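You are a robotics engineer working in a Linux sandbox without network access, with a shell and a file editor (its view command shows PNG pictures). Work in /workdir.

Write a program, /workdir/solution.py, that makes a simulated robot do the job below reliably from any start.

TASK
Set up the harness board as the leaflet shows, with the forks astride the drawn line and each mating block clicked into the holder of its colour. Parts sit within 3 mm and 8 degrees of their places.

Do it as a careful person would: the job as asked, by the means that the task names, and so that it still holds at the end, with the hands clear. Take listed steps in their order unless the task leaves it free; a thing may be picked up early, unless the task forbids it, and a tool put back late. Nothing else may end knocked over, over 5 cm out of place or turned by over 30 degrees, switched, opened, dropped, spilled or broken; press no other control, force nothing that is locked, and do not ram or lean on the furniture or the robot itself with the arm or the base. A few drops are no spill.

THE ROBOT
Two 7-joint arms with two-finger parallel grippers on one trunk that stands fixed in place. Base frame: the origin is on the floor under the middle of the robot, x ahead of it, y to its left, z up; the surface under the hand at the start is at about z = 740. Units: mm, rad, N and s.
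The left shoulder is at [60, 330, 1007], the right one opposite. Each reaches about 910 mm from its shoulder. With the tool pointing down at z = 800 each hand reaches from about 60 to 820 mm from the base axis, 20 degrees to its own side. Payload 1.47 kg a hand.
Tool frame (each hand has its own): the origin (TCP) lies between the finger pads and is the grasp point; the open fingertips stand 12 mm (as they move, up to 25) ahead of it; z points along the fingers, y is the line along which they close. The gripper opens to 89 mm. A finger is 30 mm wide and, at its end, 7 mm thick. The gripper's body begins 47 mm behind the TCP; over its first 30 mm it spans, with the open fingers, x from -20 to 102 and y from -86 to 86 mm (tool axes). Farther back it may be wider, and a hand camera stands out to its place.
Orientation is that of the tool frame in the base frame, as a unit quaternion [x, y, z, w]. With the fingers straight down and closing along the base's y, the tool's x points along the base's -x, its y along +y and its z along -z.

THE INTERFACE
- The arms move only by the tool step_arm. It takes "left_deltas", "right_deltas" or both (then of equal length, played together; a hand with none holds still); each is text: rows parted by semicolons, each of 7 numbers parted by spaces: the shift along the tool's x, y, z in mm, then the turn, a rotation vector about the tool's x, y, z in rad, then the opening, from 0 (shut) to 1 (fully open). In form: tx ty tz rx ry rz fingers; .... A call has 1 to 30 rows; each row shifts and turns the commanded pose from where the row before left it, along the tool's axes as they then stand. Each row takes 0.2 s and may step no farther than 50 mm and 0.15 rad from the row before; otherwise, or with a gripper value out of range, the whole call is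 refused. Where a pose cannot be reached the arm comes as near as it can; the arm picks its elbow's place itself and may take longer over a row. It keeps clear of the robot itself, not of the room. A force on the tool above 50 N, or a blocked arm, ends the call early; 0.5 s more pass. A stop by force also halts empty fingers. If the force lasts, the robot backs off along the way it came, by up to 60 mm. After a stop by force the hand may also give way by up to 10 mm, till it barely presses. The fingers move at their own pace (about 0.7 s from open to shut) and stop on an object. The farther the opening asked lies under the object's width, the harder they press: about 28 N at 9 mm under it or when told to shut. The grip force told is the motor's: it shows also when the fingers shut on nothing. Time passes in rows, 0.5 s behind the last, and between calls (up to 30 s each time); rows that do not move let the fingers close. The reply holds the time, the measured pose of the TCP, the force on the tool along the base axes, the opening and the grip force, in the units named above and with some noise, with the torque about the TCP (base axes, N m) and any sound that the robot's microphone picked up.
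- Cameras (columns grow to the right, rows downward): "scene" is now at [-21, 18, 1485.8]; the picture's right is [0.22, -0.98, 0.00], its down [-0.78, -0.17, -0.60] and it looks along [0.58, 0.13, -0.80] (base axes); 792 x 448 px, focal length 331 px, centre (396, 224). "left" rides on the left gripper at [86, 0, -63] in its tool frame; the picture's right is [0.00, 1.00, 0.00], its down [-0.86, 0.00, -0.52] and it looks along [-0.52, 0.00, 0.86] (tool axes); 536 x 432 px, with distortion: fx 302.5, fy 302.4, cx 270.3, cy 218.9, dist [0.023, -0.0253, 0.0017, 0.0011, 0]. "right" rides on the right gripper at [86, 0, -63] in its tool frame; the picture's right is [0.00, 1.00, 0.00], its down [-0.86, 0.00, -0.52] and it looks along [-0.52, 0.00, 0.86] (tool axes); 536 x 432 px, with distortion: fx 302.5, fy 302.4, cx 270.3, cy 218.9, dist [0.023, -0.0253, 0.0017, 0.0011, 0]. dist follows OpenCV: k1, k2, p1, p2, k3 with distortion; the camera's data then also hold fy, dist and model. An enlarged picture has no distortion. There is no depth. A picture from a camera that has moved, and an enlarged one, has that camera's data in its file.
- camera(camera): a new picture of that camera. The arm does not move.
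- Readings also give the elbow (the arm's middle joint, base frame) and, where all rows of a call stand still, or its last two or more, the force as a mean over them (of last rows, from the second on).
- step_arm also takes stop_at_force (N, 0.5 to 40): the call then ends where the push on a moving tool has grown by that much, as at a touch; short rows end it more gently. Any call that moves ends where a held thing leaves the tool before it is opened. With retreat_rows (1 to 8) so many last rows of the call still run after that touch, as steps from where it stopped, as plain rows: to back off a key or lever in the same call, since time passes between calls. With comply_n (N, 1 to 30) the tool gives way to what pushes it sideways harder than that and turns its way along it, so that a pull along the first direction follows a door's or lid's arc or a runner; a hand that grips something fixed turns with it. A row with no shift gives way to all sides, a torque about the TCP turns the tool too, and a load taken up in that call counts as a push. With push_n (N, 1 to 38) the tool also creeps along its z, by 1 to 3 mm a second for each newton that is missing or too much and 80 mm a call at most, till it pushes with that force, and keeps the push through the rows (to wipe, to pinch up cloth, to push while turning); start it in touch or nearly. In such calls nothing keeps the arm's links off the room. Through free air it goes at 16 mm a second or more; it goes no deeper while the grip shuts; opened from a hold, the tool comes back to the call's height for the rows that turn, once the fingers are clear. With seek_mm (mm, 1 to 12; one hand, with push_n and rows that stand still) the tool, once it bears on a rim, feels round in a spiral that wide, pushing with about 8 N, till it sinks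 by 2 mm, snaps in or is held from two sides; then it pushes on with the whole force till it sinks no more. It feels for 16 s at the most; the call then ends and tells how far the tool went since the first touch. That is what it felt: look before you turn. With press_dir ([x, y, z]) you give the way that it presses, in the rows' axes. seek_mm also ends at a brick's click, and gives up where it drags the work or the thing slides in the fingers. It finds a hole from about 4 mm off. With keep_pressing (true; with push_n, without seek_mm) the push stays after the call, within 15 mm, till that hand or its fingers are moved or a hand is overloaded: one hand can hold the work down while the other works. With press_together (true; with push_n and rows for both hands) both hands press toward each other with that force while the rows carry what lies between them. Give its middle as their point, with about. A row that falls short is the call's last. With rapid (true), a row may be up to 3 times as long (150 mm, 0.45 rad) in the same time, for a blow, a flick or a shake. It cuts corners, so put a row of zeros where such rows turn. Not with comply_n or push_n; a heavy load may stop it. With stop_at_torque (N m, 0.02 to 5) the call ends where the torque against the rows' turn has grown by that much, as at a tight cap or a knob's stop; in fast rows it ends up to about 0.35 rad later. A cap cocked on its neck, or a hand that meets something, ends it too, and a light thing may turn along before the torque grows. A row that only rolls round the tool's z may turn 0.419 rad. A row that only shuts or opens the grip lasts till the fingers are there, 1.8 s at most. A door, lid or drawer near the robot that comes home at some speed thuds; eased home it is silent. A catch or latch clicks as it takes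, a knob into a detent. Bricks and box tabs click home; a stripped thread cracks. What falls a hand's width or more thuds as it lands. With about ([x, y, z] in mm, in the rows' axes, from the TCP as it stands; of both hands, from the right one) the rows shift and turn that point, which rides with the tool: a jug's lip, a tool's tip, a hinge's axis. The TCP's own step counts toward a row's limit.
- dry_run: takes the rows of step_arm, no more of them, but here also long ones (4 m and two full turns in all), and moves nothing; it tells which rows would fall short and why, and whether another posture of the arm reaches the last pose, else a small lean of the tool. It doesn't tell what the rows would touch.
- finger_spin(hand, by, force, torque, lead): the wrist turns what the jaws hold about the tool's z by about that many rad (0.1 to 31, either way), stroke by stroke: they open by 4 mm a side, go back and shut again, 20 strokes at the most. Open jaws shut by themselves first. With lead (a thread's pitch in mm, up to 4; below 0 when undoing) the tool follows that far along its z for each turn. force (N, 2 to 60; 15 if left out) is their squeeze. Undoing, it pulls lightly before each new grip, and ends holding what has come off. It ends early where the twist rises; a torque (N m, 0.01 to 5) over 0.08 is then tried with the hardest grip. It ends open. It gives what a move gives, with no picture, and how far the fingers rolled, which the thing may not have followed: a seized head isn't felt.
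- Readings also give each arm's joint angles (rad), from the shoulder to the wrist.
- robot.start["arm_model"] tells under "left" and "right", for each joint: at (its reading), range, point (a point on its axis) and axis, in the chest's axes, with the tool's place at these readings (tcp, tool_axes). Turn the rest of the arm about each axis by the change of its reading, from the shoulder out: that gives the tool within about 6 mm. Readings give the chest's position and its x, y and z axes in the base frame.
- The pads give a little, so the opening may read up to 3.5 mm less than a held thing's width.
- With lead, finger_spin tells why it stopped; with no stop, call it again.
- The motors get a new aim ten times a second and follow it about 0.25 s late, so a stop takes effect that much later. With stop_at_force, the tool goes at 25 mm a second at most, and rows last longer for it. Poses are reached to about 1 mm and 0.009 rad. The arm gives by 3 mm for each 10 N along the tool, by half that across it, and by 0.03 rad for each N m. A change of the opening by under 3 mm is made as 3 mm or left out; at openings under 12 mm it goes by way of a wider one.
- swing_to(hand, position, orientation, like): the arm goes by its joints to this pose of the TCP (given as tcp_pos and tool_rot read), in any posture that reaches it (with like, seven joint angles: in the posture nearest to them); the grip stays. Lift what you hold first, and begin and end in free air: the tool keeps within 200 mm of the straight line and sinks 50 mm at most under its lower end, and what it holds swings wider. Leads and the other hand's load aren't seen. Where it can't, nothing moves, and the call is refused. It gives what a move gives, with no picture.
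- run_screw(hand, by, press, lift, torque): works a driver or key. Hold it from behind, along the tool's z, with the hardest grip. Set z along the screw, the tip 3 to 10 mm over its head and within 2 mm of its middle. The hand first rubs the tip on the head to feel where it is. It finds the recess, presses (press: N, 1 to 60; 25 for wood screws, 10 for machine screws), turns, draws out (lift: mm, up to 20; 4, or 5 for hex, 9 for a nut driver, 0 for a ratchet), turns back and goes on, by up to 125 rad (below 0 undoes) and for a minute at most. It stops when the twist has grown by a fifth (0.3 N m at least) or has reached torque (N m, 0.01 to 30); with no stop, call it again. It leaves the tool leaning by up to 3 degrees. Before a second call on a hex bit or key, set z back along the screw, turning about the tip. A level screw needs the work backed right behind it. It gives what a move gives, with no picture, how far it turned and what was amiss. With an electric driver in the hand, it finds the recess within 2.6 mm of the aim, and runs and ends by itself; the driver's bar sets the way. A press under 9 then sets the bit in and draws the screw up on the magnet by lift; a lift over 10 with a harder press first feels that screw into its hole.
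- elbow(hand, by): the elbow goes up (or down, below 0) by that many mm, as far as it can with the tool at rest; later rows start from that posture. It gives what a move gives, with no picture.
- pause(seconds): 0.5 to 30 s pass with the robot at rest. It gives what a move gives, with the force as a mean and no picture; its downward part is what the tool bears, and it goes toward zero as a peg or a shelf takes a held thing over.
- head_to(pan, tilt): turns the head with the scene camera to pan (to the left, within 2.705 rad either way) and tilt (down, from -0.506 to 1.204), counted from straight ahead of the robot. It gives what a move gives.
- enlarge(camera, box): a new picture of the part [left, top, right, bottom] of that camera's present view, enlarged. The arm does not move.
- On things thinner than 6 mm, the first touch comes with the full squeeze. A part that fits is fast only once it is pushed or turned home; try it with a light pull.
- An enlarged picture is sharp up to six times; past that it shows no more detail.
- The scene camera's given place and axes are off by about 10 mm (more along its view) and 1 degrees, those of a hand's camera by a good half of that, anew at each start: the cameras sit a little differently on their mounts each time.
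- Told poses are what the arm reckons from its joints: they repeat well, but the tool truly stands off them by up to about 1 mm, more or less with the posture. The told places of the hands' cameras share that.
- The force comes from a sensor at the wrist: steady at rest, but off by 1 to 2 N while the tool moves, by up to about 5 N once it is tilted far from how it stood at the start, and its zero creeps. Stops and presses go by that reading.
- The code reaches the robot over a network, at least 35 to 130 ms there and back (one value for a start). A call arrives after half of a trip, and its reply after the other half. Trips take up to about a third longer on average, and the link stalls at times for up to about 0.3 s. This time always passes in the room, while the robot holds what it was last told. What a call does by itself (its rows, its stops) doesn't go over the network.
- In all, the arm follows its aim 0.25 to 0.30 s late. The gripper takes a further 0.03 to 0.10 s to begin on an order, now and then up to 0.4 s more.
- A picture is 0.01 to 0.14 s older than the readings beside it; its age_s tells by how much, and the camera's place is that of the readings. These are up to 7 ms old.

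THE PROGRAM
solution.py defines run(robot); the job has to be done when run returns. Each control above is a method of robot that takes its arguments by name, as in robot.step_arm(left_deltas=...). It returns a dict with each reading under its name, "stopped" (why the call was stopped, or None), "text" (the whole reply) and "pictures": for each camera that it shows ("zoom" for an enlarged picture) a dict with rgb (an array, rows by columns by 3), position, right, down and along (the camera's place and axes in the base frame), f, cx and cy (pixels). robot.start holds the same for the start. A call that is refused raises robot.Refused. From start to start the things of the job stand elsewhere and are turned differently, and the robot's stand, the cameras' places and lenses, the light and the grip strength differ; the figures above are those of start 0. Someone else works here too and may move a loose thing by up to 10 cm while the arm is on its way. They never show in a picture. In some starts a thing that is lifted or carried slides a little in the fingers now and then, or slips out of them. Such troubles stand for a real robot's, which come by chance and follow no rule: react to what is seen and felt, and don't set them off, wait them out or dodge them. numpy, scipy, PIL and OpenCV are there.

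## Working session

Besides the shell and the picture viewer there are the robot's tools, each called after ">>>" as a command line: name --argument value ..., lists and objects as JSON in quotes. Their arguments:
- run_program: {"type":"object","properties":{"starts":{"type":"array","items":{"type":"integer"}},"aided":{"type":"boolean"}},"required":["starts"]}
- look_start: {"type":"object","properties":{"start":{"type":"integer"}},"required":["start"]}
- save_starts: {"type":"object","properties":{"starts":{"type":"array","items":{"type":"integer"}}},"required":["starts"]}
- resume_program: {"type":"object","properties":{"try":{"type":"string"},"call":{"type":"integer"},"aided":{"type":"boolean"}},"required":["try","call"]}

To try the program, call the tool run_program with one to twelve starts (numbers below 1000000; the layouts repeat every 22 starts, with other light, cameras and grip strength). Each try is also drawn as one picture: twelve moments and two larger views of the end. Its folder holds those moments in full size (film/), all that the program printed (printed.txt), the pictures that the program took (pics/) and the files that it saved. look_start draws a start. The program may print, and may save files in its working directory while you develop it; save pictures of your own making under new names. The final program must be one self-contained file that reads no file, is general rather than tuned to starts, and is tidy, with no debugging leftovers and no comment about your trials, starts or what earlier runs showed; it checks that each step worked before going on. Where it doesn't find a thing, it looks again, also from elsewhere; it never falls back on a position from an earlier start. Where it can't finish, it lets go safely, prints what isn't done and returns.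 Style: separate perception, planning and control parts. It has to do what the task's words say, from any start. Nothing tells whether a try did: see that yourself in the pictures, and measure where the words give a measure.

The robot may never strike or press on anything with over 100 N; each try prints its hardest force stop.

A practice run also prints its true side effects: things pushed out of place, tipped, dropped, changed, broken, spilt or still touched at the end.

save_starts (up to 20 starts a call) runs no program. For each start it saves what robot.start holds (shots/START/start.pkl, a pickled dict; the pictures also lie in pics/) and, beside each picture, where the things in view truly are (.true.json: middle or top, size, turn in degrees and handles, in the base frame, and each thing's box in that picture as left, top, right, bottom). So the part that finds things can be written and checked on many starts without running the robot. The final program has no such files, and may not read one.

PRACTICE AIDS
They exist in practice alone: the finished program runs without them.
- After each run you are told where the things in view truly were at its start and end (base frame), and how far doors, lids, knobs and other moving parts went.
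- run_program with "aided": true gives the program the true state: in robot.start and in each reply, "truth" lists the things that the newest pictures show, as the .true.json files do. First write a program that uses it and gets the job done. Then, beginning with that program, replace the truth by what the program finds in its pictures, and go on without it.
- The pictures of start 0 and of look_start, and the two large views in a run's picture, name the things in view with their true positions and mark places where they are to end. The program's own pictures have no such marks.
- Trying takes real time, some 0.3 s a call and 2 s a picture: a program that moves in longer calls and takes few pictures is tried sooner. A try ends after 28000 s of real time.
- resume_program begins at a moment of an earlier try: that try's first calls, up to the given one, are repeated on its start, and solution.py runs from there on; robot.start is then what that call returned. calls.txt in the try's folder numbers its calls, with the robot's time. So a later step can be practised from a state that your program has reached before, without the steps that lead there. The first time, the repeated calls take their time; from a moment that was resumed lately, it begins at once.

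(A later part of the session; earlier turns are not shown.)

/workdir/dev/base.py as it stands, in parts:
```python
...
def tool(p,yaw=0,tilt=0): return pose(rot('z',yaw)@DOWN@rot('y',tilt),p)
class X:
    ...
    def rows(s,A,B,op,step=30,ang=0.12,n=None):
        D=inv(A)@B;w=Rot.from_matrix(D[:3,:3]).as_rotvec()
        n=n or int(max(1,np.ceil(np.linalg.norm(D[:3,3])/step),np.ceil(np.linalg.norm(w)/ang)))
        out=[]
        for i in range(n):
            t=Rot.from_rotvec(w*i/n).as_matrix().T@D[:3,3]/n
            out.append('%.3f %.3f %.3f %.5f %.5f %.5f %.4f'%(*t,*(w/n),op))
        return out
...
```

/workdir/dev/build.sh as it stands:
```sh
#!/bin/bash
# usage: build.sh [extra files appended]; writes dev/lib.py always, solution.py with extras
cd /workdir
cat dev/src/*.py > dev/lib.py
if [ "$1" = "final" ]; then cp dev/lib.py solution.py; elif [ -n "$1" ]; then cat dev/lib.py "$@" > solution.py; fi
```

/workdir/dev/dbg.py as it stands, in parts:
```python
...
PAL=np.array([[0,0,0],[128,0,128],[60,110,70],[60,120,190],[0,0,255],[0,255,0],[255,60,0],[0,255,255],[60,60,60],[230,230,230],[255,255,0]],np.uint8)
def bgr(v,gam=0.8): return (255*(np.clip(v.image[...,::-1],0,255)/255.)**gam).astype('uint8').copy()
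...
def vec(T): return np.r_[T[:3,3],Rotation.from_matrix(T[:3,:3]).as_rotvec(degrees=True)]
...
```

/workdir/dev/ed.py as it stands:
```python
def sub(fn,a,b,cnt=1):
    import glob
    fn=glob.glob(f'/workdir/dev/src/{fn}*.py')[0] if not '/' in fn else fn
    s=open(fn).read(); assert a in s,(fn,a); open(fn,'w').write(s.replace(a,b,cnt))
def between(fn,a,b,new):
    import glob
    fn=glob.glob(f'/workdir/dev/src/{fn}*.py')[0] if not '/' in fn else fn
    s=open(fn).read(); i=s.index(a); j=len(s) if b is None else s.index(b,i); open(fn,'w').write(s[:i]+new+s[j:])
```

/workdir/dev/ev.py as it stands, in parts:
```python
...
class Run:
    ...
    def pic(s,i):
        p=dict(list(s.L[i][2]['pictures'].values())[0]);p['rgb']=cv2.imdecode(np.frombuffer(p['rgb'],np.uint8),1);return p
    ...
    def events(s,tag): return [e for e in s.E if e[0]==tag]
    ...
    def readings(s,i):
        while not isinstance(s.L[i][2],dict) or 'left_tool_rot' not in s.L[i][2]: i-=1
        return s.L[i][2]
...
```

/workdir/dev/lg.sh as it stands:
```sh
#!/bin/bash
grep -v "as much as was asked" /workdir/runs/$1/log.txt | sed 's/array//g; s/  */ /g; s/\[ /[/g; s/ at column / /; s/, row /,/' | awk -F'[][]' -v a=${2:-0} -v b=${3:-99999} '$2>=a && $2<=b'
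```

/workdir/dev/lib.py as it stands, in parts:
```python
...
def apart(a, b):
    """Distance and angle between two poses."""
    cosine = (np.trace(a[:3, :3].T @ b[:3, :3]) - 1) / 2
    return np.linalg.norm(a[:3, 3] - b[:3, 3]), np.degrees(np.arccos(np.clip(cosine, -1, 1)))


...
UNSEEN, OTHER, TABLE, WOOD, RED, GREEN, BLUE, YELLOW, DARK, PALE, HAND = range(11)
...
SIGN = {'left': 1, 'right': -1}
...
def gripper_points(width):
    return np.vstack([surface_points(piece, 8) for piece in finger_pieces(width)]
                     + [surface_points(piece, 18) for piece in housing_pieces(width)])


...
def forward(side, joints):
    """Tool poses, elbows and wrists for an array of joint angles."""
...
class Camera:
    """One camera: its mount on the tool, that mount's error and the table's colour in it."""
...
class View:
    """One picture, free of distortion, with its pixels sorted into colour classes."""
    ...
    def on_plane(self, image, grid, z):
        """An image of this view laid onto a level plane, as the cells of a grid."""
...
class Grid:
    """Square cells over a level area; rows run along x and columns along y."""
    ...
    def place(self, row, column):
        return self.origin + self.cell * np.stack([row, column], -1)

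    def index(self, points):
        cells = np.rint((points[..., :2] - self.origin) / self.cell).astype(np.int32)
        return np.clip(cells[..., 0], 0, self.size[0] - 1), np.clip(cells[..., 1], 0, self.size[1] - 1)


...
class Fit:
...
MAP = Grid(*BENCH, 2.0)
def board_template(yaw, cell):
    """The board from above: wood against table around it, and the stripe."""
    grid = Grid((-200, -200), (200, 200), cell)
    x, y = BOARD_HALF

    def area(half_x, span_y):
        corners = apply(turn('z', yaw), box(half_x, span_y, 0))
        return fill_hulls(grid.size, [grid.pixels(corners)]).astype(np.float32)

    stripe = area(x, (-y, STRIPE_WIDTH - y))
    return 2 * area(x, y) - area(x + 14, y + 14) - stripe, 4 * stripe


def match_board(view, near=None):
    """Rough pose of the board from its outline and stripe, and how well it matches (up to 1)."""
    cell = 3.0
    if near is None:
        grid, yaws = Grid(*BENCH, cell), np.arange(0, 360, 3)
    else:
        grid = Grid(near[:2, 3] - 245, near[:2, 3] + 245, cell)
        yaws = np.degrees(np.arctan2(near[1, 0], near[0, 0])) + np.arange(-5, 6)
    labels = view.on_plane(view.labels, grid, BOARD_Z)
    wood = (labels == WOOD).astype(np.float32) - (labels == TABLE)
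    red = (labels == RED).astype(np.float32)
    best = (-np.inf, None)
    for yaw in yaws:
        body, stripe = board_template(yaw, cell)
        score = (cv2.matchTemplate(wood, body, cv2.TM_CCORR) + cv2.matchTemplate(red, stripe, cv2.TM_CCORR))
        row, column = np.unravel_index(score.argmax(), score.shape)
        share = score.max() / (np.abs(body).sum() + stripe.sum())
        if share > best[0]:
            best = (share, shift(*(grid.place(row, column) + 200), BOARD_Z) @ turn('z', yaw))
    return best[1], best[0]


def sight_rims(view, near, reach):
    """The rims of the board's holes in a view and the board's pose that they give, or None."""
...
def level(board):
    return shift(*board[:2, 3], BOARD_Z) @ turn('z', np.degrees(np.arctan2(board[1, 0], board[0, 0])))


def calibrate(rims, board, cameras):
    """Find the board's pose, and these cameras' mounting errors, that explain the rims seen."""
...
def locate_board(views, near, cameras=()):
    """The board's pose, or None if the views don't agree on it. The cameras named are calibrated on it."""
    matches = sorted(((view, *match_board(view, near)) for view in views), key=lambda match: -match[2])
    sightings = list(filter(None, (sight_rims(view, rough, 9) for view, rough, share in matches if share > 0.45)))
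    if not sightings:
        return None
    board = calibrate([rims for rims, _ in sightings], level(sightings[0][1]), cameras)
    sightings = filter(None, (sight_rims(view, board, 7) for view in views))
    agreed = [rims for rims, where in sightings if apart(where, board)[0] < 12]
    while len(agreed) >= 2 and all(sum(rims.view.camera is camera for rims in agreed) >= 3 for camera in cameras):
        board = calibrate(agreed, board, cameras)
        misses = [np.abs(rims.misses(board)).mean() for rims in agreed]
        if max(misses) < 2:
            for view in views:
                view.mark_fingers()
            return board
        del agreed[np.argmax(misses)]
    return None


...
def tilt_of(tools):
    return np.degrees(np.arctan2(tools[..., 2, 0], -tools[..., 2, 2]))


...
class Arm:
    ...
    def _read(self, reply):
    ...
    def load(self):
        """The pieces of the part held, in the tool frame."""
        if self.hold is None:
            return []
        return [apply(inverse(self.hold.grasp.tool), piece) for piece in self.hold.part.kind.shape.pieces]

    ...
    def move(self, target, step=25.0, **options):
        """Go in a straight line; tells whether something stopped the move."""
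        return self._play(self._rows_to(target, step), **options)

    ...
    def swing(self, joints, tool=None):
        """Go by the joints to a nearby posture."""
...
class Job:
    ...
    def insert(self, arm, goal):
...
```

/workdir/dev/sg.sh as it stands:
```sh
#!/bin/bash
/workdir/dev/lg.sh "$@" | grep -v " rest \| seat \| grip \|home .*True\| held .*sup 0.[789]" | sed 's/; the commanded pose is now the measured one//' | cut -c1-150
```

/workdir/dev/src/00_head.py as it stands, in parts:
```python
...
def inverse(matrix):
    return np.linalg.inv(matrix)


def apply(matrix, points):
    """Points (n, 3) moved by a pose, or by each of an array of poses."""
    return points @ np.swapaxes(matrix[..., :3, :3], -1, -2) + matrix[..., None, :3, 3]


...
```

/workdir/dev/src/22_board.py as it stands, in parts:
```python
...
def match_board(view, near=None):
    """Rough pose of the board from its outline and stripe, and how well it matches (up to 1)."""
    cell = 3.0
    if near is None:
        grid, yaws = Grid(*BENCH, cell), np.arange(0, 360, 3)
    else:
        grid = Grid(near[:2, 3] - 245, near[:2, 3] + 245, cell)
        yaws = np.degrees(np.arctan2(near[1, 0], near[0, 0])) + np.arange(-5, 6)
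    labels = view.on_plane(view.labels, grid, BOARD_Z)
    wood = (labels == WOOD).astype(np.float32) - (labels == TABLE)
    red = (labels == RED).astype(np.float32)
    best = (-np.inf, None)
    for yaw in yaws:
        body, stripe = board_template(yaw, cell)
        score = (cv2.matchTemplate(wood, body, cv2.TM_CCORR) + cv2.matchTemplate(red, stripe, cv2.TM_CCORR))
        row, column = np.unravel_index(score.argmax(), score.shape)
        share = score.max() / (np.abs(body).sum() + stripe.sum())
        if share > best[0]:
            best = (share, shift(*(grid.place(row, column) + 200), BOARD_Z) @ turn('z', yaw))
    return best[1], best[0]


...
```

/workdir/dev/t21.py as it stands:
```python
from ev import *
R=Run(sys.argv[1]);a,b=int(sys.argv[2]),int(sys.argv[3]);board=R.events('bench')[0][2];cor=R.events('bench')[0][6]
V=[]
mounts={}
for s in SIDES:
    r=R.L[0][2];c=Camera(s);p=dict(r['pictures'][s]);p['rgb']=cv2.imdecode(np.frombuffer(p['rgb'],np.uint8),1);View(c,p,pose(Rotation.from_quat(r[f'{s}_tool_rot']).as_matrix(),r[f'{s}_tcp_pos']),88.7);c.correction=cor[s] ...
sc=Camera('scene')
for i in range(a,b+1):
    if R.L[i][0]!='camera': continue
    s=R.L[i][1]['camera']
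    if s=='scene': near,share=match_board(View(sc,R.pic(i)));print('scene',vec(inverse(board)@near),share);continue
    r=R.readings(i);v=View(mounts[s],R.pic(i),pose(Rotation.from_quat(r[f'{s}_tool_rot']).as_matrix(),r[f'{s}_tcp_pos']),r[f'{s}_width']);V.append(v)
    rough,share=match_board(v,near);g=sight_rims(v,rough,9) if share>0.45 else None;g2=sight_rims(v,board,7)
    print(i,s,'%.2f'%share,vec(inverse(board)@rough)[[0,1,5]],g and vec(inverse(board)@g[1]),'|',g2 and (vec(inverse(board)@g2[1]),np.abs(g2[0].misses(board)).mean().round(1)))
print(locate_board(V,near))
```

```bash
cd /workdir/dev && for r in 020_start6 020_start8 020_start17; do echo == $r; ./sg.sh $r | grep -v "sup 1.00\|feel\|final cost [0-3]\|short -*[01]\.\|short 2.*True" | sed 's/PLAN //' | awk 'NR<=26' ; done
```

```text
== 020_start6
[59] SURVEY [687. 89.7 760. -0. -0. -90.1] 15 parts, 15 loose
[136] REFUSED it found no way there; nothing moved
[136] SETBACK the left arm cannot get there (it found no way there; nothing moved)
[195] SURVEY [687. 89.7 760. -0. -0. -90.1] 15 parts, 12 loose
[202] PUSH post w 20 tilt -25 short 13.7 False
[206] PUSH post w 20 tilt -26 short 13.4 False
[295] fork [822.9 262.9 770.9] fork 1,2 left w 12 tilt -13>-13 final cost 6.3
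[406] block [503.8 -27.1 748.9] blue block 6,0.5 right w 28 tilt 51>-39 [420. -360. 740.] cost 7.0
[428] block [420. -120. 748.9] blue block 6,0.5 right w 28 tilt 51>-39 [420. -360. 740.] cost 6.9
[447] block [420. -120. 748.9] blue block 6,0.5 right w 28 tilt 51>-39 [420. -360. 740.] cost 6.9
[466] block [420. -120. 748.9] blue block 6,0.5 right w 28 tilt 51>-39 [420. -360. 740.] cost 6.9
[485] block [420. -120. 748.9] blue block 6,0.5 right w 28 tilt 51>-39 [420. -360. 740.] cost 6.9
[504] block [420. -120. 748.9] blue block 6,0.5 right w 28 tilt 51>-39 [420. -360. 740.] cost 6.9
[523] block [420. -120. 748.9] blue block 6,0.5 right w 28 tilt 51>-39 [420. -360. 740.] cost 6.9
[542] block [420. -120. 748.9] blue block 6,0.5 right w 28 tilt 51>-39 [420. -360. 740.] cost 6.9
[561] block [420. -120. 748.9] blue block 6,0.5 right w 28 tilt 51>-39 [420. -360. 740.] cost 6.9
[580] block [420. -120. 748.9] blue block 6,0.5 right w 28 tilt 51>-39 [420. -360. 740.] cost 6.9
[599] block [420. -120. 748.9] blue block 6,0.5 right w 28 tilt 51>-39 [420. -360. 740.] cost 6.9
[618] block [420. -120. 748.9] blue block 6,0.5 right w 28 tilt 51>-39 [420. -360. 740.] cost 6.9
[637] block [420. -120. 748.9] blue block 6,0.5 right w 28 tilt 51>-39 [420. -360. 740.] cost 6.9
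[656] block [420. -120. 748.9] blue block 6,0.5 right w 28 tilt 51>-39 [420. -360. 740.] cost 6.9
[675] block [420. -120. 748.9] blue block 6,0.5 right w 28 tilt 51>-39 [420. -360. 740.] cost 6.9
[694] block [420. -120. 748.9] blue block 6,0.5 right w 28 tilt 51>-39 [420. -360. 740.] cost 6.9
[713] block [420. -120. 748.9] blue block 6,0.5 right w 28 tilt 51>-39 [420. -360. 740.] cost 6.9
[732] block [420. -120. 748.9] blue block 6,0.5 right w 28 tilt 51>-39 [420. -360. 740.] cost 6.9
[751] block [420. -120. 748.9] blue block 6,0.5 right w 28 tilt 51>-39 [420. -360. 740.] cost 6.9
== 020_start8
[60] SURVEY [587.5 -59.5 760. 0. 0. -89.9] 15 parts, 15 loose
[134] post [562.2 276.9 749.9] post 4,2 left w 20 tilt 51>-39 final cost 5.6
[184] PUSH fork w 26 tilt 0 short 2.2 False
[224] REFUSED it found no way there; nothing moved
[224] SETBACK the left arm cannot get there (it found no way there; nothing moved)
[226] reply stopped (left hand): the held thing left the tool; the commanded pose is now the measured ['heard: thud']
[226] SETBACK the left arm was stopped on its way
[286] SURVEY [587.6 -59.6 760. 0. 0. -89.9] 15 parts, 9 loose
[286] fork [751.2 92.1 770.9] fork 5,1 left w 12 tilt -13>-13 final cost 5.4
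[305] PUSH fork w 12 tilt -13 short 12.6 False
[309] PUSH fork w 12 tilt -13 short 14.6 False
[313] PUSH fork w 12 tilt -13 short 14.4 False
[317] PUSH fork w 12 tilt -13 short 15.5 False
[325] fork [436.9 575.7 747.4] fork 3,2 left w 26 tilt -28>64 [375. 135. 740.] cost 9.9
[373] fork [583.6 335.1 751.6] fork 4,3 left w 12 tilt 40>40 [390. 161. 744.1] cost 14.2
[394] reply stopped in row 7 (left hand): the held thing left the tool; the commanded pose is now the []
[394] SETBACK the left hand met something
[456] SURVEY [587.4 -59.6 760. 0. 0. -89.8] 15 parts, 7 loose
[456] fork [372.3 84.6 747.3] fork 4,3 left w 26 tilt 67>-26 final cost 4.1
[543] block [429. -420.1 748.8] blue block 6,0.5 right w 28 tilt -0>-0 [382.5 -12.9 748.9] cost 8.4
[563] block [375. 0. 748.9] blue block 6,0.5 right w 28 tilt 64>-26 final cost 4.7
[585] block [745.7 -177.9 748.8] red block 0,2.5 right w 30 tilt -13>-13 [375. 134.9 748.9] cost 9.5
[608] block [375. 120. 748.9] red block 0,2.5 left w 28 tilt 64>-26 final cost 5.0
[633] block [775. -330.1 748.9] green block 4.5,4 right w 30 tilt -13>-13 [375. 134.9 748.9] cost 8.6
[656] block [375. 120. 748.9] green block 4.5,4 left w 28 tilt 64>-26 final cost 4.6
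== 020_start17
[58] SURVEY [686.6 89.7 760. -0. -0. -90.1] 14 parts, 14 loose
[121] fork [746.5 442.3 770.9] None left w 12 tilt 39>-37 [405. 150. 744.1] cost 1.1
[141] post [713.9 401.7 749.9] post 2,2 left w 20 tilt -0>0 [405. 404.2 749.9] cost 7.9
[247] PUSH fork w 26 tilt 1 short 2.1 False
[250] fork [405. 120. 751.6] fork 4,3 left w 12 tilt 63>-13 final cost 6.7
[274] fork [866.1 431.2 770.9] fork 1,2 left w 12 tilt 39>39 final cost 8.3
[305] reply stopped in row 6 (left hand): the held thing left the tool; the commanded pose is now the []
[305] SETBACK the left hand was stopped as it rose
[362] SURVEY [686.6 89.8 760. -0. -0. -90. ] 15 parts, 7 loose
[362] fork [385.5 155.8 747.4] fork 1,2 left w 26 tilt 54>-39 final cost 6.6
[446] SETBACK the fingers missed a holder
[504] SURVEY [686.7 89.8 760. -0. -0. -90.1] 15 parts, 5 loose
[504] holder [449.4 72.8 755. ] green holder 4.5,4 left w 56 tilt 64>-26 [412.5 107.1 752.9] cost 9.3
[550] holder [719.4 -232.9 754.9] red holder 0,2.5 right w 26 tilt 0>0 [420. 120. 740.] cost 4.3
[599] block [459.2 -125.8 748.9] blue block 6,0.5 left w 28 tilt -26>64 [420. 120. 740.] cost 6.9
[643] reply None ['heard: snap']
[645] block [525.7 -87.1 748.8] green block 4.5,4 right w 28 tilt 64>-26 final cost 4.4
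[669] block [551.5 -283. 748.9] red block 0,2.5 right w 28 tilt 51>-39 [420. 0. 740.] cost 5.8
[690] block [420. -240. 748.9] red block 0,2.5 left w 28 tilt 64>-26 final cost 4.3
```

```bash
cd /workdir/dev && export OMP_NUM_THREADS=1 OPENBLAS_NUM_THREADS=1; cat > t25.py <<'E'
from ev import *
for d in sys.argv[1:]:
    R=Run(d)
    for i,(n,kw,r) in enumerate(R.L):
        if isinstance(r,str):
            s=kw['hand'];q0=np.array(R.readings(i)[f'{s}_joint angles']);q=np.array(kw['like']);T,e,w=forward(s,np.array([q0,q]))
            print(d,i,s,'from',q0,T[0,:3,3].round(),'tilt %.0f'%tilt_of(T[0]),'\n      to',q,T[1,:3,3].round(),'tilt %.0f'%tilt_of(T[1]),'elbow',e[1].round(),'wrist',w[1].round(), 'cam',apply(T[1],np.array([[116.,0,-80]]))[0].round())
E
python t25.py 020_start5 020_start6 020_start8 020_start17
```

```text
020_start5 216 left from [ 1.01  0.62  0.08  1.61 -0.25  1.3   0.55] [340. -99. 814.] tilt -15 
      to [ 1.37  0.97 -0.09  1.15 -0.68  1.87  2.42] [ 356. -108.  857.] tilt 64 elbow [ 120.   65. 1129.] wrist [ 214. -254. 1016.] cam [ 345. -127.  996.]
020_start5 568 right from [ 1.14  0.34 -0.04  2.04 -0.69  0.96  0.36] [375.  59. 839.] tilt -9 
      to [ 1.37  0.37  0.01  2.03 -0.76  1.38  2.5 ] [291.  38. 859.] tilt 51 elbow [  90. -178. 1261.] wrist [ 144.  106. 1061.] cam [ 298.   32. 1000.]
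020_start6 136 left from [-0.06  0.98  0.05  0.92  0.26  0.89  2.44] [841. 318. 893.] tilt -25 
      to [ 0.16  0.71 -0.01  1.38 -0.01  0.66 -0.07] [782. 219. 893.] tilt 22 elbow [ 287.  293. 1195.] wrist [ 619.  242. 1092.] cam [ 856.  197. 1011.]
020_start8 224 left from [ 0.42  0.98  0.02  0.83 -0.17  1.15 -2.45] [747.  48. 890.] tilt -13 
      to [ 0.51  0.98  0.06  0.84 -0.03  1.17 -0.14] [693. -48. 887.] tilt 9 elbow [ 297.  195. 1127.] wrist [ 598.   15. 1119.] cam [ 772. -113.  985.]
```

```bash
cd /workdir && python - <<'E'
import sys; sys.path.insert(0,'dev')
from ev import *
R=Run('020_start8')
for i in range(221,227): print(i,R.L[i][0],str(R.L[i][1])[:60] if R.L[i][0]!='swing_to' else R.L[i][1])
# successful swings: wrist frontier
import glob
W=[]
for d in glob.glob('/workdir/runs/0[12][0-9]_start*/rec.pkl'):
    try: L=pickle.load(open(d,'rb'))
    except Exception: continue
    for n,kw,r in L:
        if n=='swing_to' and isinstance(r,dict):
            s=kw['hand'];w=forward(s,np.array(r[f'{s}_joint angles']))[2][0];W.append((w[0],w[1]*SIGN[s],w[2]))
W=np.array(W);print(len(W))
for y in range(-400,500,100):
    m=(W[:,1]>=y)&(W[:,1]<y+100)
    if m.any(): print(y,m.sum(),W[m][W[m][:,0].argsort()[:2]].round().tolist())
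E
grep -n "^22[2-5] " runs/020_start8/calls.txt
cat > dev/probe.py <<'E'

def run(robot):
    np.set_printoptions(precision=2, suppress=True)
    side = 'left'
    arm = Arm.__new__(Arm); arm.robot, arm.side, arm.hold, arm.snapped = robot, side, None, False
    arm._read(robot.start); arm.opening = 0
    q0 = arm.joints.copy(); q1 = np.array([0.51, 0.98, 0.06, 0.84, -0.03, 1.17, -0.14])
    def go(tag, q):
        try: arm.swing(q); print(tag, 'ok', arm.joints, arm.tool[:3, 3]); return True
        except Setback as e: print(tag, 'refused'); return False
    if go('full', q1): go('back', q0)
    for t in (0.1, 0.3, 0.5, 0.75):
        if go(f'part {t}', q0 + t * (q1 - q0)): go('back', q0)
    up = np.array([0, -0.05, 0, 0, 0, 0, 0])
    if go('up', q0 + up):
        if go('full from up', q1 + up): go('down', q1); go('back', q0)
E
cat dev/lib.py dev/probe.py > solution.py
```

```text
221 step_arm {'left_deltas': '0.00000 0.00000 0.00000 0.00000 0.00000 0.0
222 step_arm {'left_deltas': '-2.93810 0.04050 -12.78733 -0.00000 -0.0000
223 enlarge {'camera': 'left', 'box': [139, 135, 449, 384]}
224 swing_to {'hand': 'left', 'position': [693.3124949330434, -48.19260000808729, 887.3943276755653], 'like': [0.5069354311560161, 0.9797480274859224, 0.056957682497922095, 0.8364202783086401, -0.030046398178471267, 1.1673064967561184, -0.1368036211699164], 'orientation': [0.9395129054248358, -0.33304489722277625, 0.07597287187481176, 0.024994393634322213]}
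225 swing_to {'hand': 'left', 'position': [678.2158812932419, 344.15067642030385, 1040.0134030689478], 'like': [0.012527655096014056, 0.40122647110760024, 0.0066565670598964025, 1.3389908056308655, -0.1191331503884498, 1.284915856409645, -0.8595831012070567], 'orientation': [0.8963771898249938, -0.43579316119468997, 0.02990913997960951, -0.07548309455146941]}
226 swing_to {'hand': 'left', 'position': [455.92989910032793, 516.2508297992657, 1108.7176956379396], 'like': [-0.39194468980797187, -0.18154705778479951, -0.010686865880207196, 1.8449816112617308, -0.06926630077689958, 1.41983171281929, 0.7328337975858865], 'orientation': [0.8445802187789421, 0.5335907870669298, 0.03423709534287155, -0.028159320075101166]}
3088
-300 18 [[234.0, -215.0, 1059.0], [294.0, -233.0, 1197.0]]
-200 63 [[227.0, -171.0, 1022.0], [235.0, -188.0, 1099.0]]
-100 245 [[205.0, -35.0, 1103.0], [249.0, -8.0, 1291.0]]
0 484 [[228.0, 61.0, 1336.0], [234.0, 74.0, 1335.0]]
100 479 [[305.0, 106.0, 1208.0], [306.0, 100.0, 1119.0]]
200 528 [[352.0, 214.0, 1104.0], [352.0, 214.0, 1104.0]]
300 562 [[277.0, 399.0, 1324.0], [277.0, 399.0, 1324.0]]
400 668 [[176.0, 464.0, 1327.0], [176.0, 465.0, 1326.0]]
222:222 431.1 s step_arm
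223:223 431.2 s enlarge
224:224 434.9 s swing_to
225:225 437.6 s swing_to
```

>>> resume_program --try "020_start8" --call 222 --aided true

```text
start 8: the program ran to its end; ended at 442 s after 10 calls; force stops 0; side effects: wire fork is still touched; picture: runs/021_start8/film.png
truly, at the start (base frame, mm): harness board middle [587.0, -60.0, 750.0], turned -90.0 degrees; wire fork middle [750.0, 91.0, 771.0], turned -14.0 degrees; wire fork middle [413.0, 189.0, 771.0], turned -32.0 degrees; wire fork middle [735.0, 225.0, 771.0], turned 68.0 degrees; wire fork middle [583.0, 335.0, 752.0], turned -92.0 degrees; wire fork middle [750.0, 48.0, 771.0], turned -78.0 degrees; corner post middle [562.0, 277.0, 750.0], turned 61.0 degrees; corner post middle [433.0, 8.0, 770.0], turned -96.0 degrees; corner post middle [374.0, 40.0, 770.0], turned 139.0 degrees; corner post middle [402.0, 230.0, 770.0], turned 178.0 degrees; green holder middle [535.0, -396.0, 755.0], turned -167.0 degrees; red holder middle [730.0, -82.0, 755.0], turned -127.0 degrees; blue holder middle [404.0, -108.0, 755.0], turned -131.0 degrees; green mating block middle [774.0, -330.0, 749.0], turned -148.0 degrees; red mating block middle [746.0, -178.0, 749.0], turned 12.0 degrees; blue mating block middle [428.0, -419.0, 749.0], turned 125.0 degrees
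truly, at the end (base frame, mm): harness board middle [587.0, -60.0, 750.0], turned -90.0 degrees; wire fork middle [750.0, 91.0, 771.0], turned -14.0 degrees; wire fork middle [627.0, -20.0, 777.0], turned -90.0 degrees; wire fork middle [587.0, 20.0, 777.0], turned 0.0 degrees; wire fork middle [583.0, 335.0, 752.0], turned -92.0 degrees; wire fork middle [755.0, 45.0, 900.0], turned -78.0 degrees; corner post middle [587.0, -100.0, 776.0], turned -180.0 degrees; corner post middle [667.0, 60.0, 776.0], turned 178.0 degrees; corner post middle [667.0, -19.0, 776.0], turned -90.0 degrees; corner post middle [587.0, -20.0, 776.0], turned -91.0 degrees; green holder middle [535.0, -396.0, 755.0], turned -167.0 degrees; red holder middle [730.0, -82.0, 755.0], turned -127.0 degrees; blue holder middle [404.0, -108.0, 755.0], turned -131.0 degrees; green mating block middle [774.0, -330.0, 749.0], turned -148.0 degrees; red mating block middle [746.0, -178.0, 749.0], turned 12.0 degrees; blue mating block middle [428.0, -419.0, 749.0], turned 125.0 degrees
full refused
part 0.1 ok [ 0.44  0.98  0.    0.83 -0.13  1.15 -2.23] [742.   37.2 889.1]
back ok [ 0.41  0.99  0.03  0.83 -0.18  1.15 -2.44] [747.8  47.6 889.5]
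part 0.3 ok [ 0.45  0.98  0.03  0.84 -0.12  1.16 -1.77] [731.2  17.5 887.8]
back ok [ 0.42  0.98  0.02  0.84 -0.16  1.15 -2.45] [747.8  48.3 889.2]
part 0.5 ok [ 0.48  0.99  0.01  0.83 -0.07  1.17 -1.31] [720.7  -3.  886.9]
back ok [ 0.42  0.98  0.01  0.83 -0.16  1.15 -2.46] [747.8  48.  889.3]
part 0.75 refused
up ok [ 0.42  0.94  0.02  0.83 -0.16  1.15 -2.45] [752.1  45.7 924.7]
full from up refused
```

```bash
cd /workdir && export OMP_NUM_THREADS=1; python - <<'E'
import sys; sys.path.insert(0,'dev')
from ev import *
cloud=gripper_points(26)
for d in ('020_start6','020_start8','020_start17','020_start5','017_start0','017_start4'):
    R=Run(d);lf=[t for n,kw,r in R.L if isinstance(r,dict) for t in r.get('truth',[]) if 'leaflet' in t['name']][0]
    c,sz=np.array(lf['centre']),np.array(lf['size']);rows=[]
    for i,(n,kw,r) in enumerate(R.L):
        if n=='swing_to':
            s=kw['hand'];T=forward(s,np.linspace(R.readings(i-1)[f'{s}_joint angles'],kw['like'],12))[0]
            P=apply(T,cloud).reshape(-1,3);P=P[(np.abs(P[:,1]-c[1])<max(sz[:2])/2+10)&(P[:,2]<c[2]+sz[2]/2+10)]
            if len(P):
                gap=c[0]+(P[:,2]-c[2])*np.tan(np.radians(25))-P[:,0]
                rows.append((round(P[:,0].max()-(c[0]-min(sz[:2])/2)),round(gap.min()*0.9),i,isinstance(r,str)))
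    print(d,c,sz,lf.get('tilt'),sorted(rows,reverse=True)[:6],[r for r in rows if r[3]])
E
```

```text
Traceback (most recent call last):
  File "<stdin>", line 5, in <module>
IndexError: list index out of range
```

```bash
cd /workdir && export OMP_NUM_THREADS=1; python - <<'E'
import sys; sys.path.insert(0,'dev')
from ev import *
cloud=gripper_points(26)
for d in ('020_start6','020_start8','020_start17','020_start5','017_start0','017_start4'):
    R=Run(d);h=R.events('bench')[0][4].astype(np.float32);rows=[]
    n_,reg=cv2.connectedComponents(((h>748)).astype(np.uint8))
    col=MAP.index(R.events('bench')[0][2][:3,3])[1];tall=np.flatnonzero(h[:,col]>900)[0];foot=MAP.place(tall,col)[0]-70
    ys=MAP.place(np.zeros(MAP.size[1]),np.arange(MAP.size[1]))[:,1][h[tall+3]>850]
    for i,(n,kw,r) in enumerate(R.L):
        if n=='swing_to':
            s=kw['hand'];T=forward(s,np.linspace(R.readings(i-1)[f'{s}_joint angles'],kw['like'],12))[0]
            P=apply(T,cloud).reshape(-1,3);P=P[(np.abs(P[:,1]-R.events('bench')[0][2][1,3])<200)&(P[:,2]<1000)]
            if len(P):
                gap=foot+(P[:,2]-740)*np.tan(np.radians(25))-P[:,0]
                rows.append((round(P[:,0].max()-foot),round(gap.min()*0.9),i,isinstance(r,str)))
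    print(d,foot,sorted(rows,reverse=True)[:7],[r for r in rows if r[3]])
E
```

```text
020_start6 878.0 [(30, 67, 1159, False), (24, 62, 1169, False), (4, 75, 125, False), (4, 74, 136, True), (4, 56, 126, False), (-8, 85, 277, False), (-17, 90, 276, False)] [(4, 74, 136, True)]
020_start8 792.0 [(32, 51, 504, False), (27, 65, 514, False), (10, 57, 648, False), (8, 72, 225, False), (-2, 72, 300, False), (-3, 58, 290, False), (-4, 72, 224, True)] [(-4, 72, 224, True)]
020_start17 880.0 [(30, 59, 82, False), (14, 58, 83, False), (1, 80, 93, False), (-10, 87, 276, False), (-11, 74, 277, False), (-20, 87, 81, False), (-26, 81, 113, False)] []
020_start5 778.0 [(49, 30, 365, False), (37, 71, 522, False), (23, 61, 375, False), (10, 84, 485, False), (5, 81, 955, False), (4, 72, 532, False), (-1, 74, 637, False)] [(-381, 393, 216, True), (-362, 369, 568, True)]
017_start0 754.0 [(109, -9, 354, False), (107, -4, 283, False), (67, 9, 273, False), (47, 32, 228, False), (41, 32, 344, False), (29, 48, 115, False), (29, 38, 126, False)] []
017_start4 778.0 [(-17, 114, 214, False), (-26, 95, 245, False), (-29, 116, 224, False), (-30, 82, 235, False), (-31, 103, 123, False), (-34, 124, 268, False), (-35, 125, 269, False)] []
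```

```bash
cd /workdir && python - <<'E'
s=open('dev/probe.py').read()
s=s[:s.index("    if go('full'")]+'''    for t in (0.5, 0.6, 0.7, 0.8, 0.9, 1.0):
        go(f'part {t}', q0 + t * (q1 - q0))
    for tool in forward(side, np.linspace(arm.joints, q1, 4))[0][1:]:
        print(arm.move(tool), apart(arm.tool, tool), arm.joints)
    go('back', q0)
'''
open('dev/probe.py','w').write(s)
E
cat dev/lib.py dev/probe.py > solution.py
```

```text
(no output)
```

>>> resume_program --try "020_start8" --call 222

```text
start 8: the program ran to its end; ended at 442 s after 10 calls; force stops 0; side effects: wire fork is still touched; picture: runs/022_start8/film.png
truly, at the start (base frame, mm): harness board middle [587.0, -60.0, 750.0], turned -90.0 degrees; wire fork middle [750.0, 91.0, 771.0], turned -14.0 degrees; wire fork middle [413.0, 189.0, 771.0], turned -32.0 degrees; wire fork middle [735.0, 225.0, 771.0], turned 68.0 degrees; wire fork middle [583.0, 335.0, 752.0], turned -92.0 degrees; wire fork middle [750.0, 48.0, 771.0], turned -78.0 degrees; corner post middle [562.0, 277.0, 750.0], turned 61.0 degrees; corner post middle [433.0, 8.0, 770.0], turned -96.0 degrees; corner post middle [374.0, 40.0, 770.0], turned 139.0 degrees; corner post middle [402.0, 230.0, 770.0], turned 178.0 degrees; green holder middle [535.0, -396.0, 755.0], turned -167.0 degrees; red holder middle [730.0, -82.0, 755.0], turned -127.0 degrees; blue holder middle [404.0, -108.0, 755.0], turned -131.0 degrees; green mating block middle [774.0, -330.0, 749.0], turned -148.0 degrees; red mating block middle [746.0, -178.0, 749.0], turned 12.0 degrees; blue mating block middle [428.0, -419.0, 749.0], turned 125.0 degrees
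truly, at the end (base frame, mm): harness board middle [587.0, -60.0, 750.0], turned -90.0 degrees; wire fork middle [750.0, 91.0, 771.0], turned -14.0 degrees; wire fork middle [627.0, -20.0, 777.0], turned -90.0 degrees; wire fork middle [587.0, 20.0, 777.0], turned 0.0 degrees; wire fork middle [696.0, -56.0, 859.0], turned 50.0 degrees; corner post middle [587.0, -100.0, 776.0], turned -180.0 degrees; corner post middle [667.0, 60.0, 776.0], turned 178.0 degrees; corner post middle [667.0, -19.0, 776.0], turned -90.0 degrees; corner post middle [587.0, -20.0, 776.0], turned -91.0 degrees; green holder middle [535.0, -396.0, 755.0], turned -167.0 degrees; red holder middle [730.0, -82.0, 755.0], turned -127.0 degrees; blue holder middle [404.0, -108.0, 755.0], turned -131.0 degrees; green mating block middle [774.0, -330.0, 749.0], turned -148.0 degrees; red mating block middle [746.0, -178.0, 749.0], turned 12.0 degrees; blue mating block middle [428.0, -419.0, 749.0], turned 125.0 degrees; leaflet middle [881.0, -12.0, 873.0], turned -90.0 degrees
part 0.5 ok [ 0.47  0.98  0.03  0.85 -0.09  1.15 -1.3 ] [720.3  -1.7 886.2]
part 0.6 ok [ 0.49  0.98  0.01  0.85 -0.05  1.15 -1.08] [714.7 -11.7 886.1]
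part 0.7 ok [ 0.48  0.98  0.05  0.83 -0.07  1.17 -0.83] [708.6 -22.  886.2]
part 0.8 ok [ 0.5   0.98  0.02  0.84 -0.03  1.16 -0.61] [702.6 -32.1 885.2]
part 0.9 ok [ 0.5   0.99  0.06  0.83 -0.04  1.18 -0.37] [696.6 -41.4 886.1]
part 1.0 ok [ 0.52  0.98  0.04  0.84 -0.01  1.17 -0.14] [689.7 -50.7 884.6]
False (np.float64(0.4611227237483205), np.float64(0.08253381717869879)) [ 0.52  0.98  0.04  0.84 -0.01  1.17 -0.15]
False (np.float64(1.1552728377722903), np.float64(0.11729043101002679)) [ 0.52  0.98  0.04  0.84 -0.01  1.17 -0.15]
False (np.float64(0.29554728689870197), np.float64(0.5781607769202424)) [ 0.52  0.99  0.03  0.83 -0.01  1.18 -0.15]
back refused
```

```bash
cd /workdir/dev && export OMP_NUM_THREADS=1 OPENBLAS_NUM_THREADS=1; python t21.py 020_start5 569 632 | cut -c1-110 | head -12; python - <<'E'
from ev import *
R=Run('020_start5');i=[i for i in range(569,600) if R.L[i][0]=='camera' and R.L[i][1]['camera']=='scene'][0]
v=View(Camera('scene'),R.pic(i));b=R.events('bench')[0][2]
g=Grid(b[:2,3]-260,b[:2,3]+260,1.3)
cv2.imwrite('a.png',np.hstack([v.on_plane(bgr(v).astype(np.float32),g,760).astype(np.uint8)[::-1,::-1],PAL[v.on_plane(v.labels,g,760)][::-1,::-1]]))
E
```

```text
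scene [-121.86   14.89    0.      0.      0.      1.29] 0.6197077
578 left 0.38 [-115.05  -20.96    1.29] None | (array([-0.58,  0.67, -0.25, -0.14, -0.03, -0.12]), np.float64(
580 left 0.45 [-115.46   -2.97    1.29] None | None
582 left 0.33 [-76.67   6.91  -1.71] None | (array([-0.57,  0.  ,  0.14, -0.08,  0.08,  0.14]), np.float64(0.4
586 left 0.60 [-109.53    0.17    1.29] None | (array([-0.19,  0.47, -0.21, -0.02,  0.16,  0.07]), np.float64(
589 left 0.62 [-109.53    0.17    1.29] None | (array([-0.77, -0.02, -0.26, -0.19,  0.02,  0.07]), np.float64(
591 left 0.57 [-109.53    0.17    1.29] None | None
593 left 0.63 [-109.53    0.17    1.29] None | (array([-0.57,  0.02, -0.62, -0.25, -0.09, -0.01]), np.float64(
597 left 0.52 [-115.59    3.03   -3.71] None | (array([-0.5 , -0.26,  0.05, -0.07,  0.04, -0.01]), np.float64(
600 left 0.67 [-112.53    0.1     1.29] None | (array([-0.6 ,  0.29, -0.22, -0.1 , -0.16,  0.08]), np.float64(
602 left 0.49 [-76.53   0.91   1.29] [-80.26  -0.43  -0.51  -0.23  -0.19  -0.03] | (array([-0.31, -0.44, -0.17
606 right 0.16 [-76.53   0.91  -0.71] None | (array([-0.6 ,  0.42,  0.  , -0.19, -0.02,  0.06]), np.float64(0.
```

View /workdir/dev/a.png

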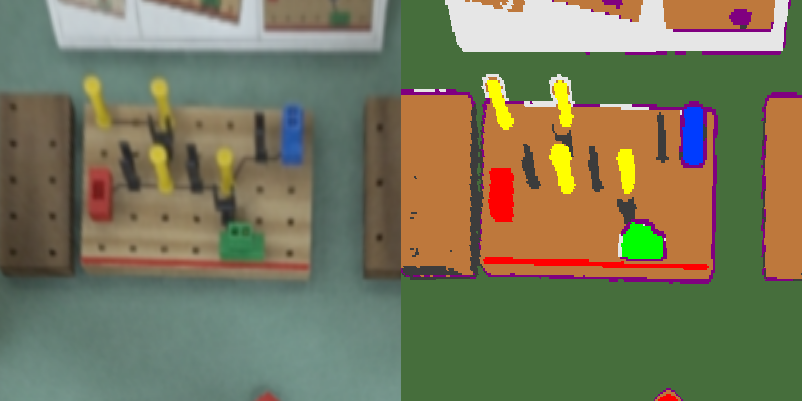

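```bash
cd /workdir/dev && export OMP_NUM_THREADS=1 OPENBLAS_NUM_THREADS=1; python - <<'E'
from ed import *
sub('22',"return 2 * area(x, y) - area(x + 14, y + 14) - stripe, 4 * stripe","return 2 * area(x, y) - area(x + 14, y + 14), 10 * stripe")
sub('22',"""    wood = (labels == WOOD).astype(np.float32) - (labels == TABLE)
    red = (labels == RED).astype(np.float32)
""","""    wood = np.isin(labels, (WOOD, RED, GREEN, BLUE, YELLOW, DARK)).astype(np.float32) - (labels == TABLE)
    red = cv2.dilate((labels == RED).astype(np.float32), np.ones((3, 3)))
""")
between('22',"    matches = sorted(","    sightings = filter(None, (sight_rims(view, board, 7)",'''    matches = [(view, *match_board(view, near)) for view in views]
    sightings = [(share, *sighting) for view, rough, share in matches
                 if share > 0.45 and (sighting := sight_rims(view, rough, 9))]
    if not sightings:
        return None
    groups = [[other for other in sightings if apart(other[2], where)[0] < 22] for _, _, where in sightings]
    group = max(groups, key=lambda group: sum(share ** 3 for share, _, _ in group))
    board = calibrate([rims for _, rims, _ in group], level(group[0][2]), cameras)
''')
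E
./build.sh; cat > t26.py <<'E'
from ev import *
def one(d):
    L=pickle.load(open(d+'/rec.pkl','rb'));out=[]
    tb=None
    try: tb=Run(d).events('bench')[0][2]
    except Exception: return out
    sc=Camera('scene')
    for i,(n,kw,r) in enumerate(L):
        if n=='camera' and kw['camera']=='scene':
            p=dict(r['pictures']['scene']);p['rgb']=cv2.imdecode(np.frombuffer(p['rgb'],np.uint8),1)
            b,s=match_board(View(sc,p));out.append((d[-11:],i,round(float(s),2),vec(inverse(tb)@b)[[0,1,5]].round().tolist()))
    return out[:9]
if __name__=='__main__':
    from multiprocessing import Pool
    with Pool(2) as P:
        for o in P.imap(one,sorted(glob.glob('/workdir/runs/017_*')+glob.glob('/workdir/runs/020_*'))):
            if o: print(o[0][0],[x[2:] for x in o])
    for n in range(0,44):
        st=pickle.load(open(f'/workdir/shots/{n}/start.pkl','rb')) if glob.glob(f'/workdir/shots/{n}/start.pkl') else None
        if st is None or n>21: continue
        t=[t for t in json.load(open(glob.glob(f'/workdir/shots/{n}/pics/*scene.true.json')[0])) if 'board' in t['name']]
        b,s=match_board(View(Camera('scene'),st['pictures']['scene']))
        if t: print(n,'%.2f'%s,(b[:2,3]-t[0]['centre'][:2]).round(),end='; ')
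E
python t26.py
```

```text
/017_start0 [(0.9, [14.0, 34.0, -1.0])]
/017_start4 [(0.87, [24.0, 1.0, 1.0]), (0.85, [24.0, -2.0, 1.0])]
/017_start5 [(0.83, [-2.0, 14.0, -2.0]), (0.83, [-2.0, 14.0, -2.0])]
/017_start6 [(0.83, [-1.0, -19.0, 0.0]), (0.83, [-1.0, -16.0, 0.0]), (0.83, [-1.0, -16.0, 0.0]), (0.83, [-1.0, -16.0, 0.0])]
020_start17 [(0.83, [5.0, -13.0, 0.0]), (0.84, [5.0, -13.0, 0.0]), (0.82, [5.0, -13.0, 0.0])]
/020_start5 [(0.83, [-2.0, 15.0, -2.0]), (0.82, [-2.0, 18.0, -2.0]), (0.82, [-2.0, 15.0, -2.0]), (0.81, [-2.0, 15.0, -2.0]), (0.81, [-2.0, 15.0, -2.0]), (0.81, [-2.0, 15.0, -2.0]), (0.81, [-2.0, 15.0, -2.0]), (0.81, [-2.0, 15.0, -2.0]), (0.81, [-2.0, 15.0, -2.0])]
/020_start6 [(0.84, [-1.0, -16.0, 0.0]), (0.84, [-1.0, -16.0, 0.0])]
/020_start8 [(0.89, [-0.0, -3.0, -0.0]), (0.88, [-0.0, -3.0, -0.0]), (0.88, [-0.0, -3.0, -0.0])]Traceback (most recent call last):
  File "/workdir/dev/t26.py", line 21, in <module>
    t=[t for t in json.load(open(glob.glob(f'/workdir/shots/{n}/pics/*scene.true.json')[0])) if 'board' in t['name']]
                                                                                                           ~^^^^^^^^
TypeError: string indices must be integers, not 'str'
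```

```bash
cd /workdir/dev && export OMP_NUM_THREADS=1 OPENBLAS_NUM_THREADS=1; sed -i 's/Grid(near\[:2, 3\] - 245, near\[:2, 3\] + 245, cell)/Grid(near[:2, 3] - 275, near[:2, 3] + 275, cell)/' src/22_board.py; ./build.sh; cat sv.py | head -50
```

```text
from dbg import *
def truth(n):
    th=json.load(open(f'/workdir/shots/{n%22}/pics/000_scene.true.json'))['things']
    out=[]
    for t in th:
        nm=t['name']
        if 'board' in nm or 'rack' in nm: continue
        kind=POST if 'post' in nm else FORK if 'fork' in nm else HOLDER if 'holder' in nm else BLOCK
        col=YELLOW if kind is POST else DARK if kind is FORK else COLOURS[nm.split()[0]]
        out.append((kind,col,np.array(t['centre']),t['yaw'],t['tilt']))
    return out,th[0]
def toolof(r,s): return pose(Rotation.from_quat(r[f'{s}_tool_rot']).as_matrix(),r[f'{s}_tcp_pos'])
def survey(n):
    L=load_rec(sorted(glob.glob(f'/workdir/runs/01[345]_start{n}'))[-1])
    cams={s:Camera(s) for s in ('scene','left','right')}; last=L[0][2]
    for s in SIDES: View(cams[s],last['pictures'][s],toolof(last,s),last[f'{s}_width'])
    views={s:[] for s in cams}
    for name,kw,r in L[1:]:
        if isinstance(r,str): continue
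        if 'left_tool_rot' in r: last=r
        if name in('camera','enlarge'):
            s=kw['camera'];p=list(r['pictures'].values())[0]
            views[s].append(View(cams[s],p) if s=='scene' else View(cams[s],p,toolof(last,s),last[f'{s}_width']))
    return cams,views
def calibrated(n,verbose=False):
    import os
    cams,views=survey(n)
    fn=f'/workdir/dev/cal/{n}.pkl'
    V=views['left']+views['right']
    if os.path.exists(fn) and not verbose:
        cor,board=pickle.load(open(fn,'rb'))
        for s in SIDES: cams[s].correction=cor[s]
        for v in V: v.mark_fingers()
    else:
        rough,_=match_board(views['scene'][0]);t=time.time()
        board=locate_board(V,rough,[cams[s] for s in SIDES]);t=time.time()-t
        pickle.dump(({s:cams[s].correction for s in SIDES},board),open(fn,'wb'))
        if verbose:
            S=[sight_rims(v,board,3) for v in V];tb=truth(n)[1]
            print(n,round(t,1),np.r_[board[:2,3]-tb['centre'][:2],(yaw_of(board)-tb['yaw']+180)%360-180],*[vec(cams[s].correction).round(1) for s in SIDES],' '.join('-' if x is None else '%.0f'%(10*x[0].misses(board).std()) for x in S))
    return cams,views,board
if __name__=='__main__':
    for n in range(22,44):
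        c,v,b=calibrated(n,True)
```

```bash
cd /workdir; ls; ls dev; wc -l dev/src/*.py; cat dev/build.sh
```

```text
dev
pics
runs
shots
solution.py
start0
a.png
b.png
base.py
build.sh
cal
cal1.py
cams0.pkl
dbg.py
e1.py
e2.py
e3.py
e4.py
e5.py
e6.py
ed.py
ev.py
ik0.py
kin0.py
l2.py
layouts.txt
lg.sh
lib.py
lm.py
m.py
m0.png
m1.png
m2.png
m3.png
mont.py
old_e6_solution.py
probe.py
rec.py
rect.py
s0.py
seek.py
sg.sh
src
sv.py
t.py
t1.py
t10.py
t11.py
t12.py
t13.py
t14.py
t15.py
t16.py
t17.py
t18.pkl
t18.py
t19.py
t2.py
t20.py
t21.py
t22.py
t23.py
t24.py
t25.py
t26.py
t3.py
t4.py
t5.py
t6.py
t7.py
t8.py
t9.py
   143 dev/src/00_head.py
   183 dev/src/10_models.py
    65 dev/src/15_kin.py
   312 dev/src/20_vision.py
    95 dev/src/22_board.py
   193 dev/src/24_parts.py
   108 dev/src/26_map.py
   159 dev/src/28_closeup.py
   140 dev/src/40_space.py
   241 dev/src/44_grasps.py
   102 dev/src/48_bench.py
   194 dev/src/60_control.py
   303 dev/src/70_job.py
  2238 total
#!/bin/bash
# usage: build.sh [extra files appended]; writes dev/lib.py always, solution.py with extras
cd /workdir
cat dev/src/*.py > dev/lib.py
if [ "$1" = "final" ]; then cp dev/lib.py solution.py; elif [ -n "$1" ]; then cat dev/lib.py "$@" > solution.py; fi
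```

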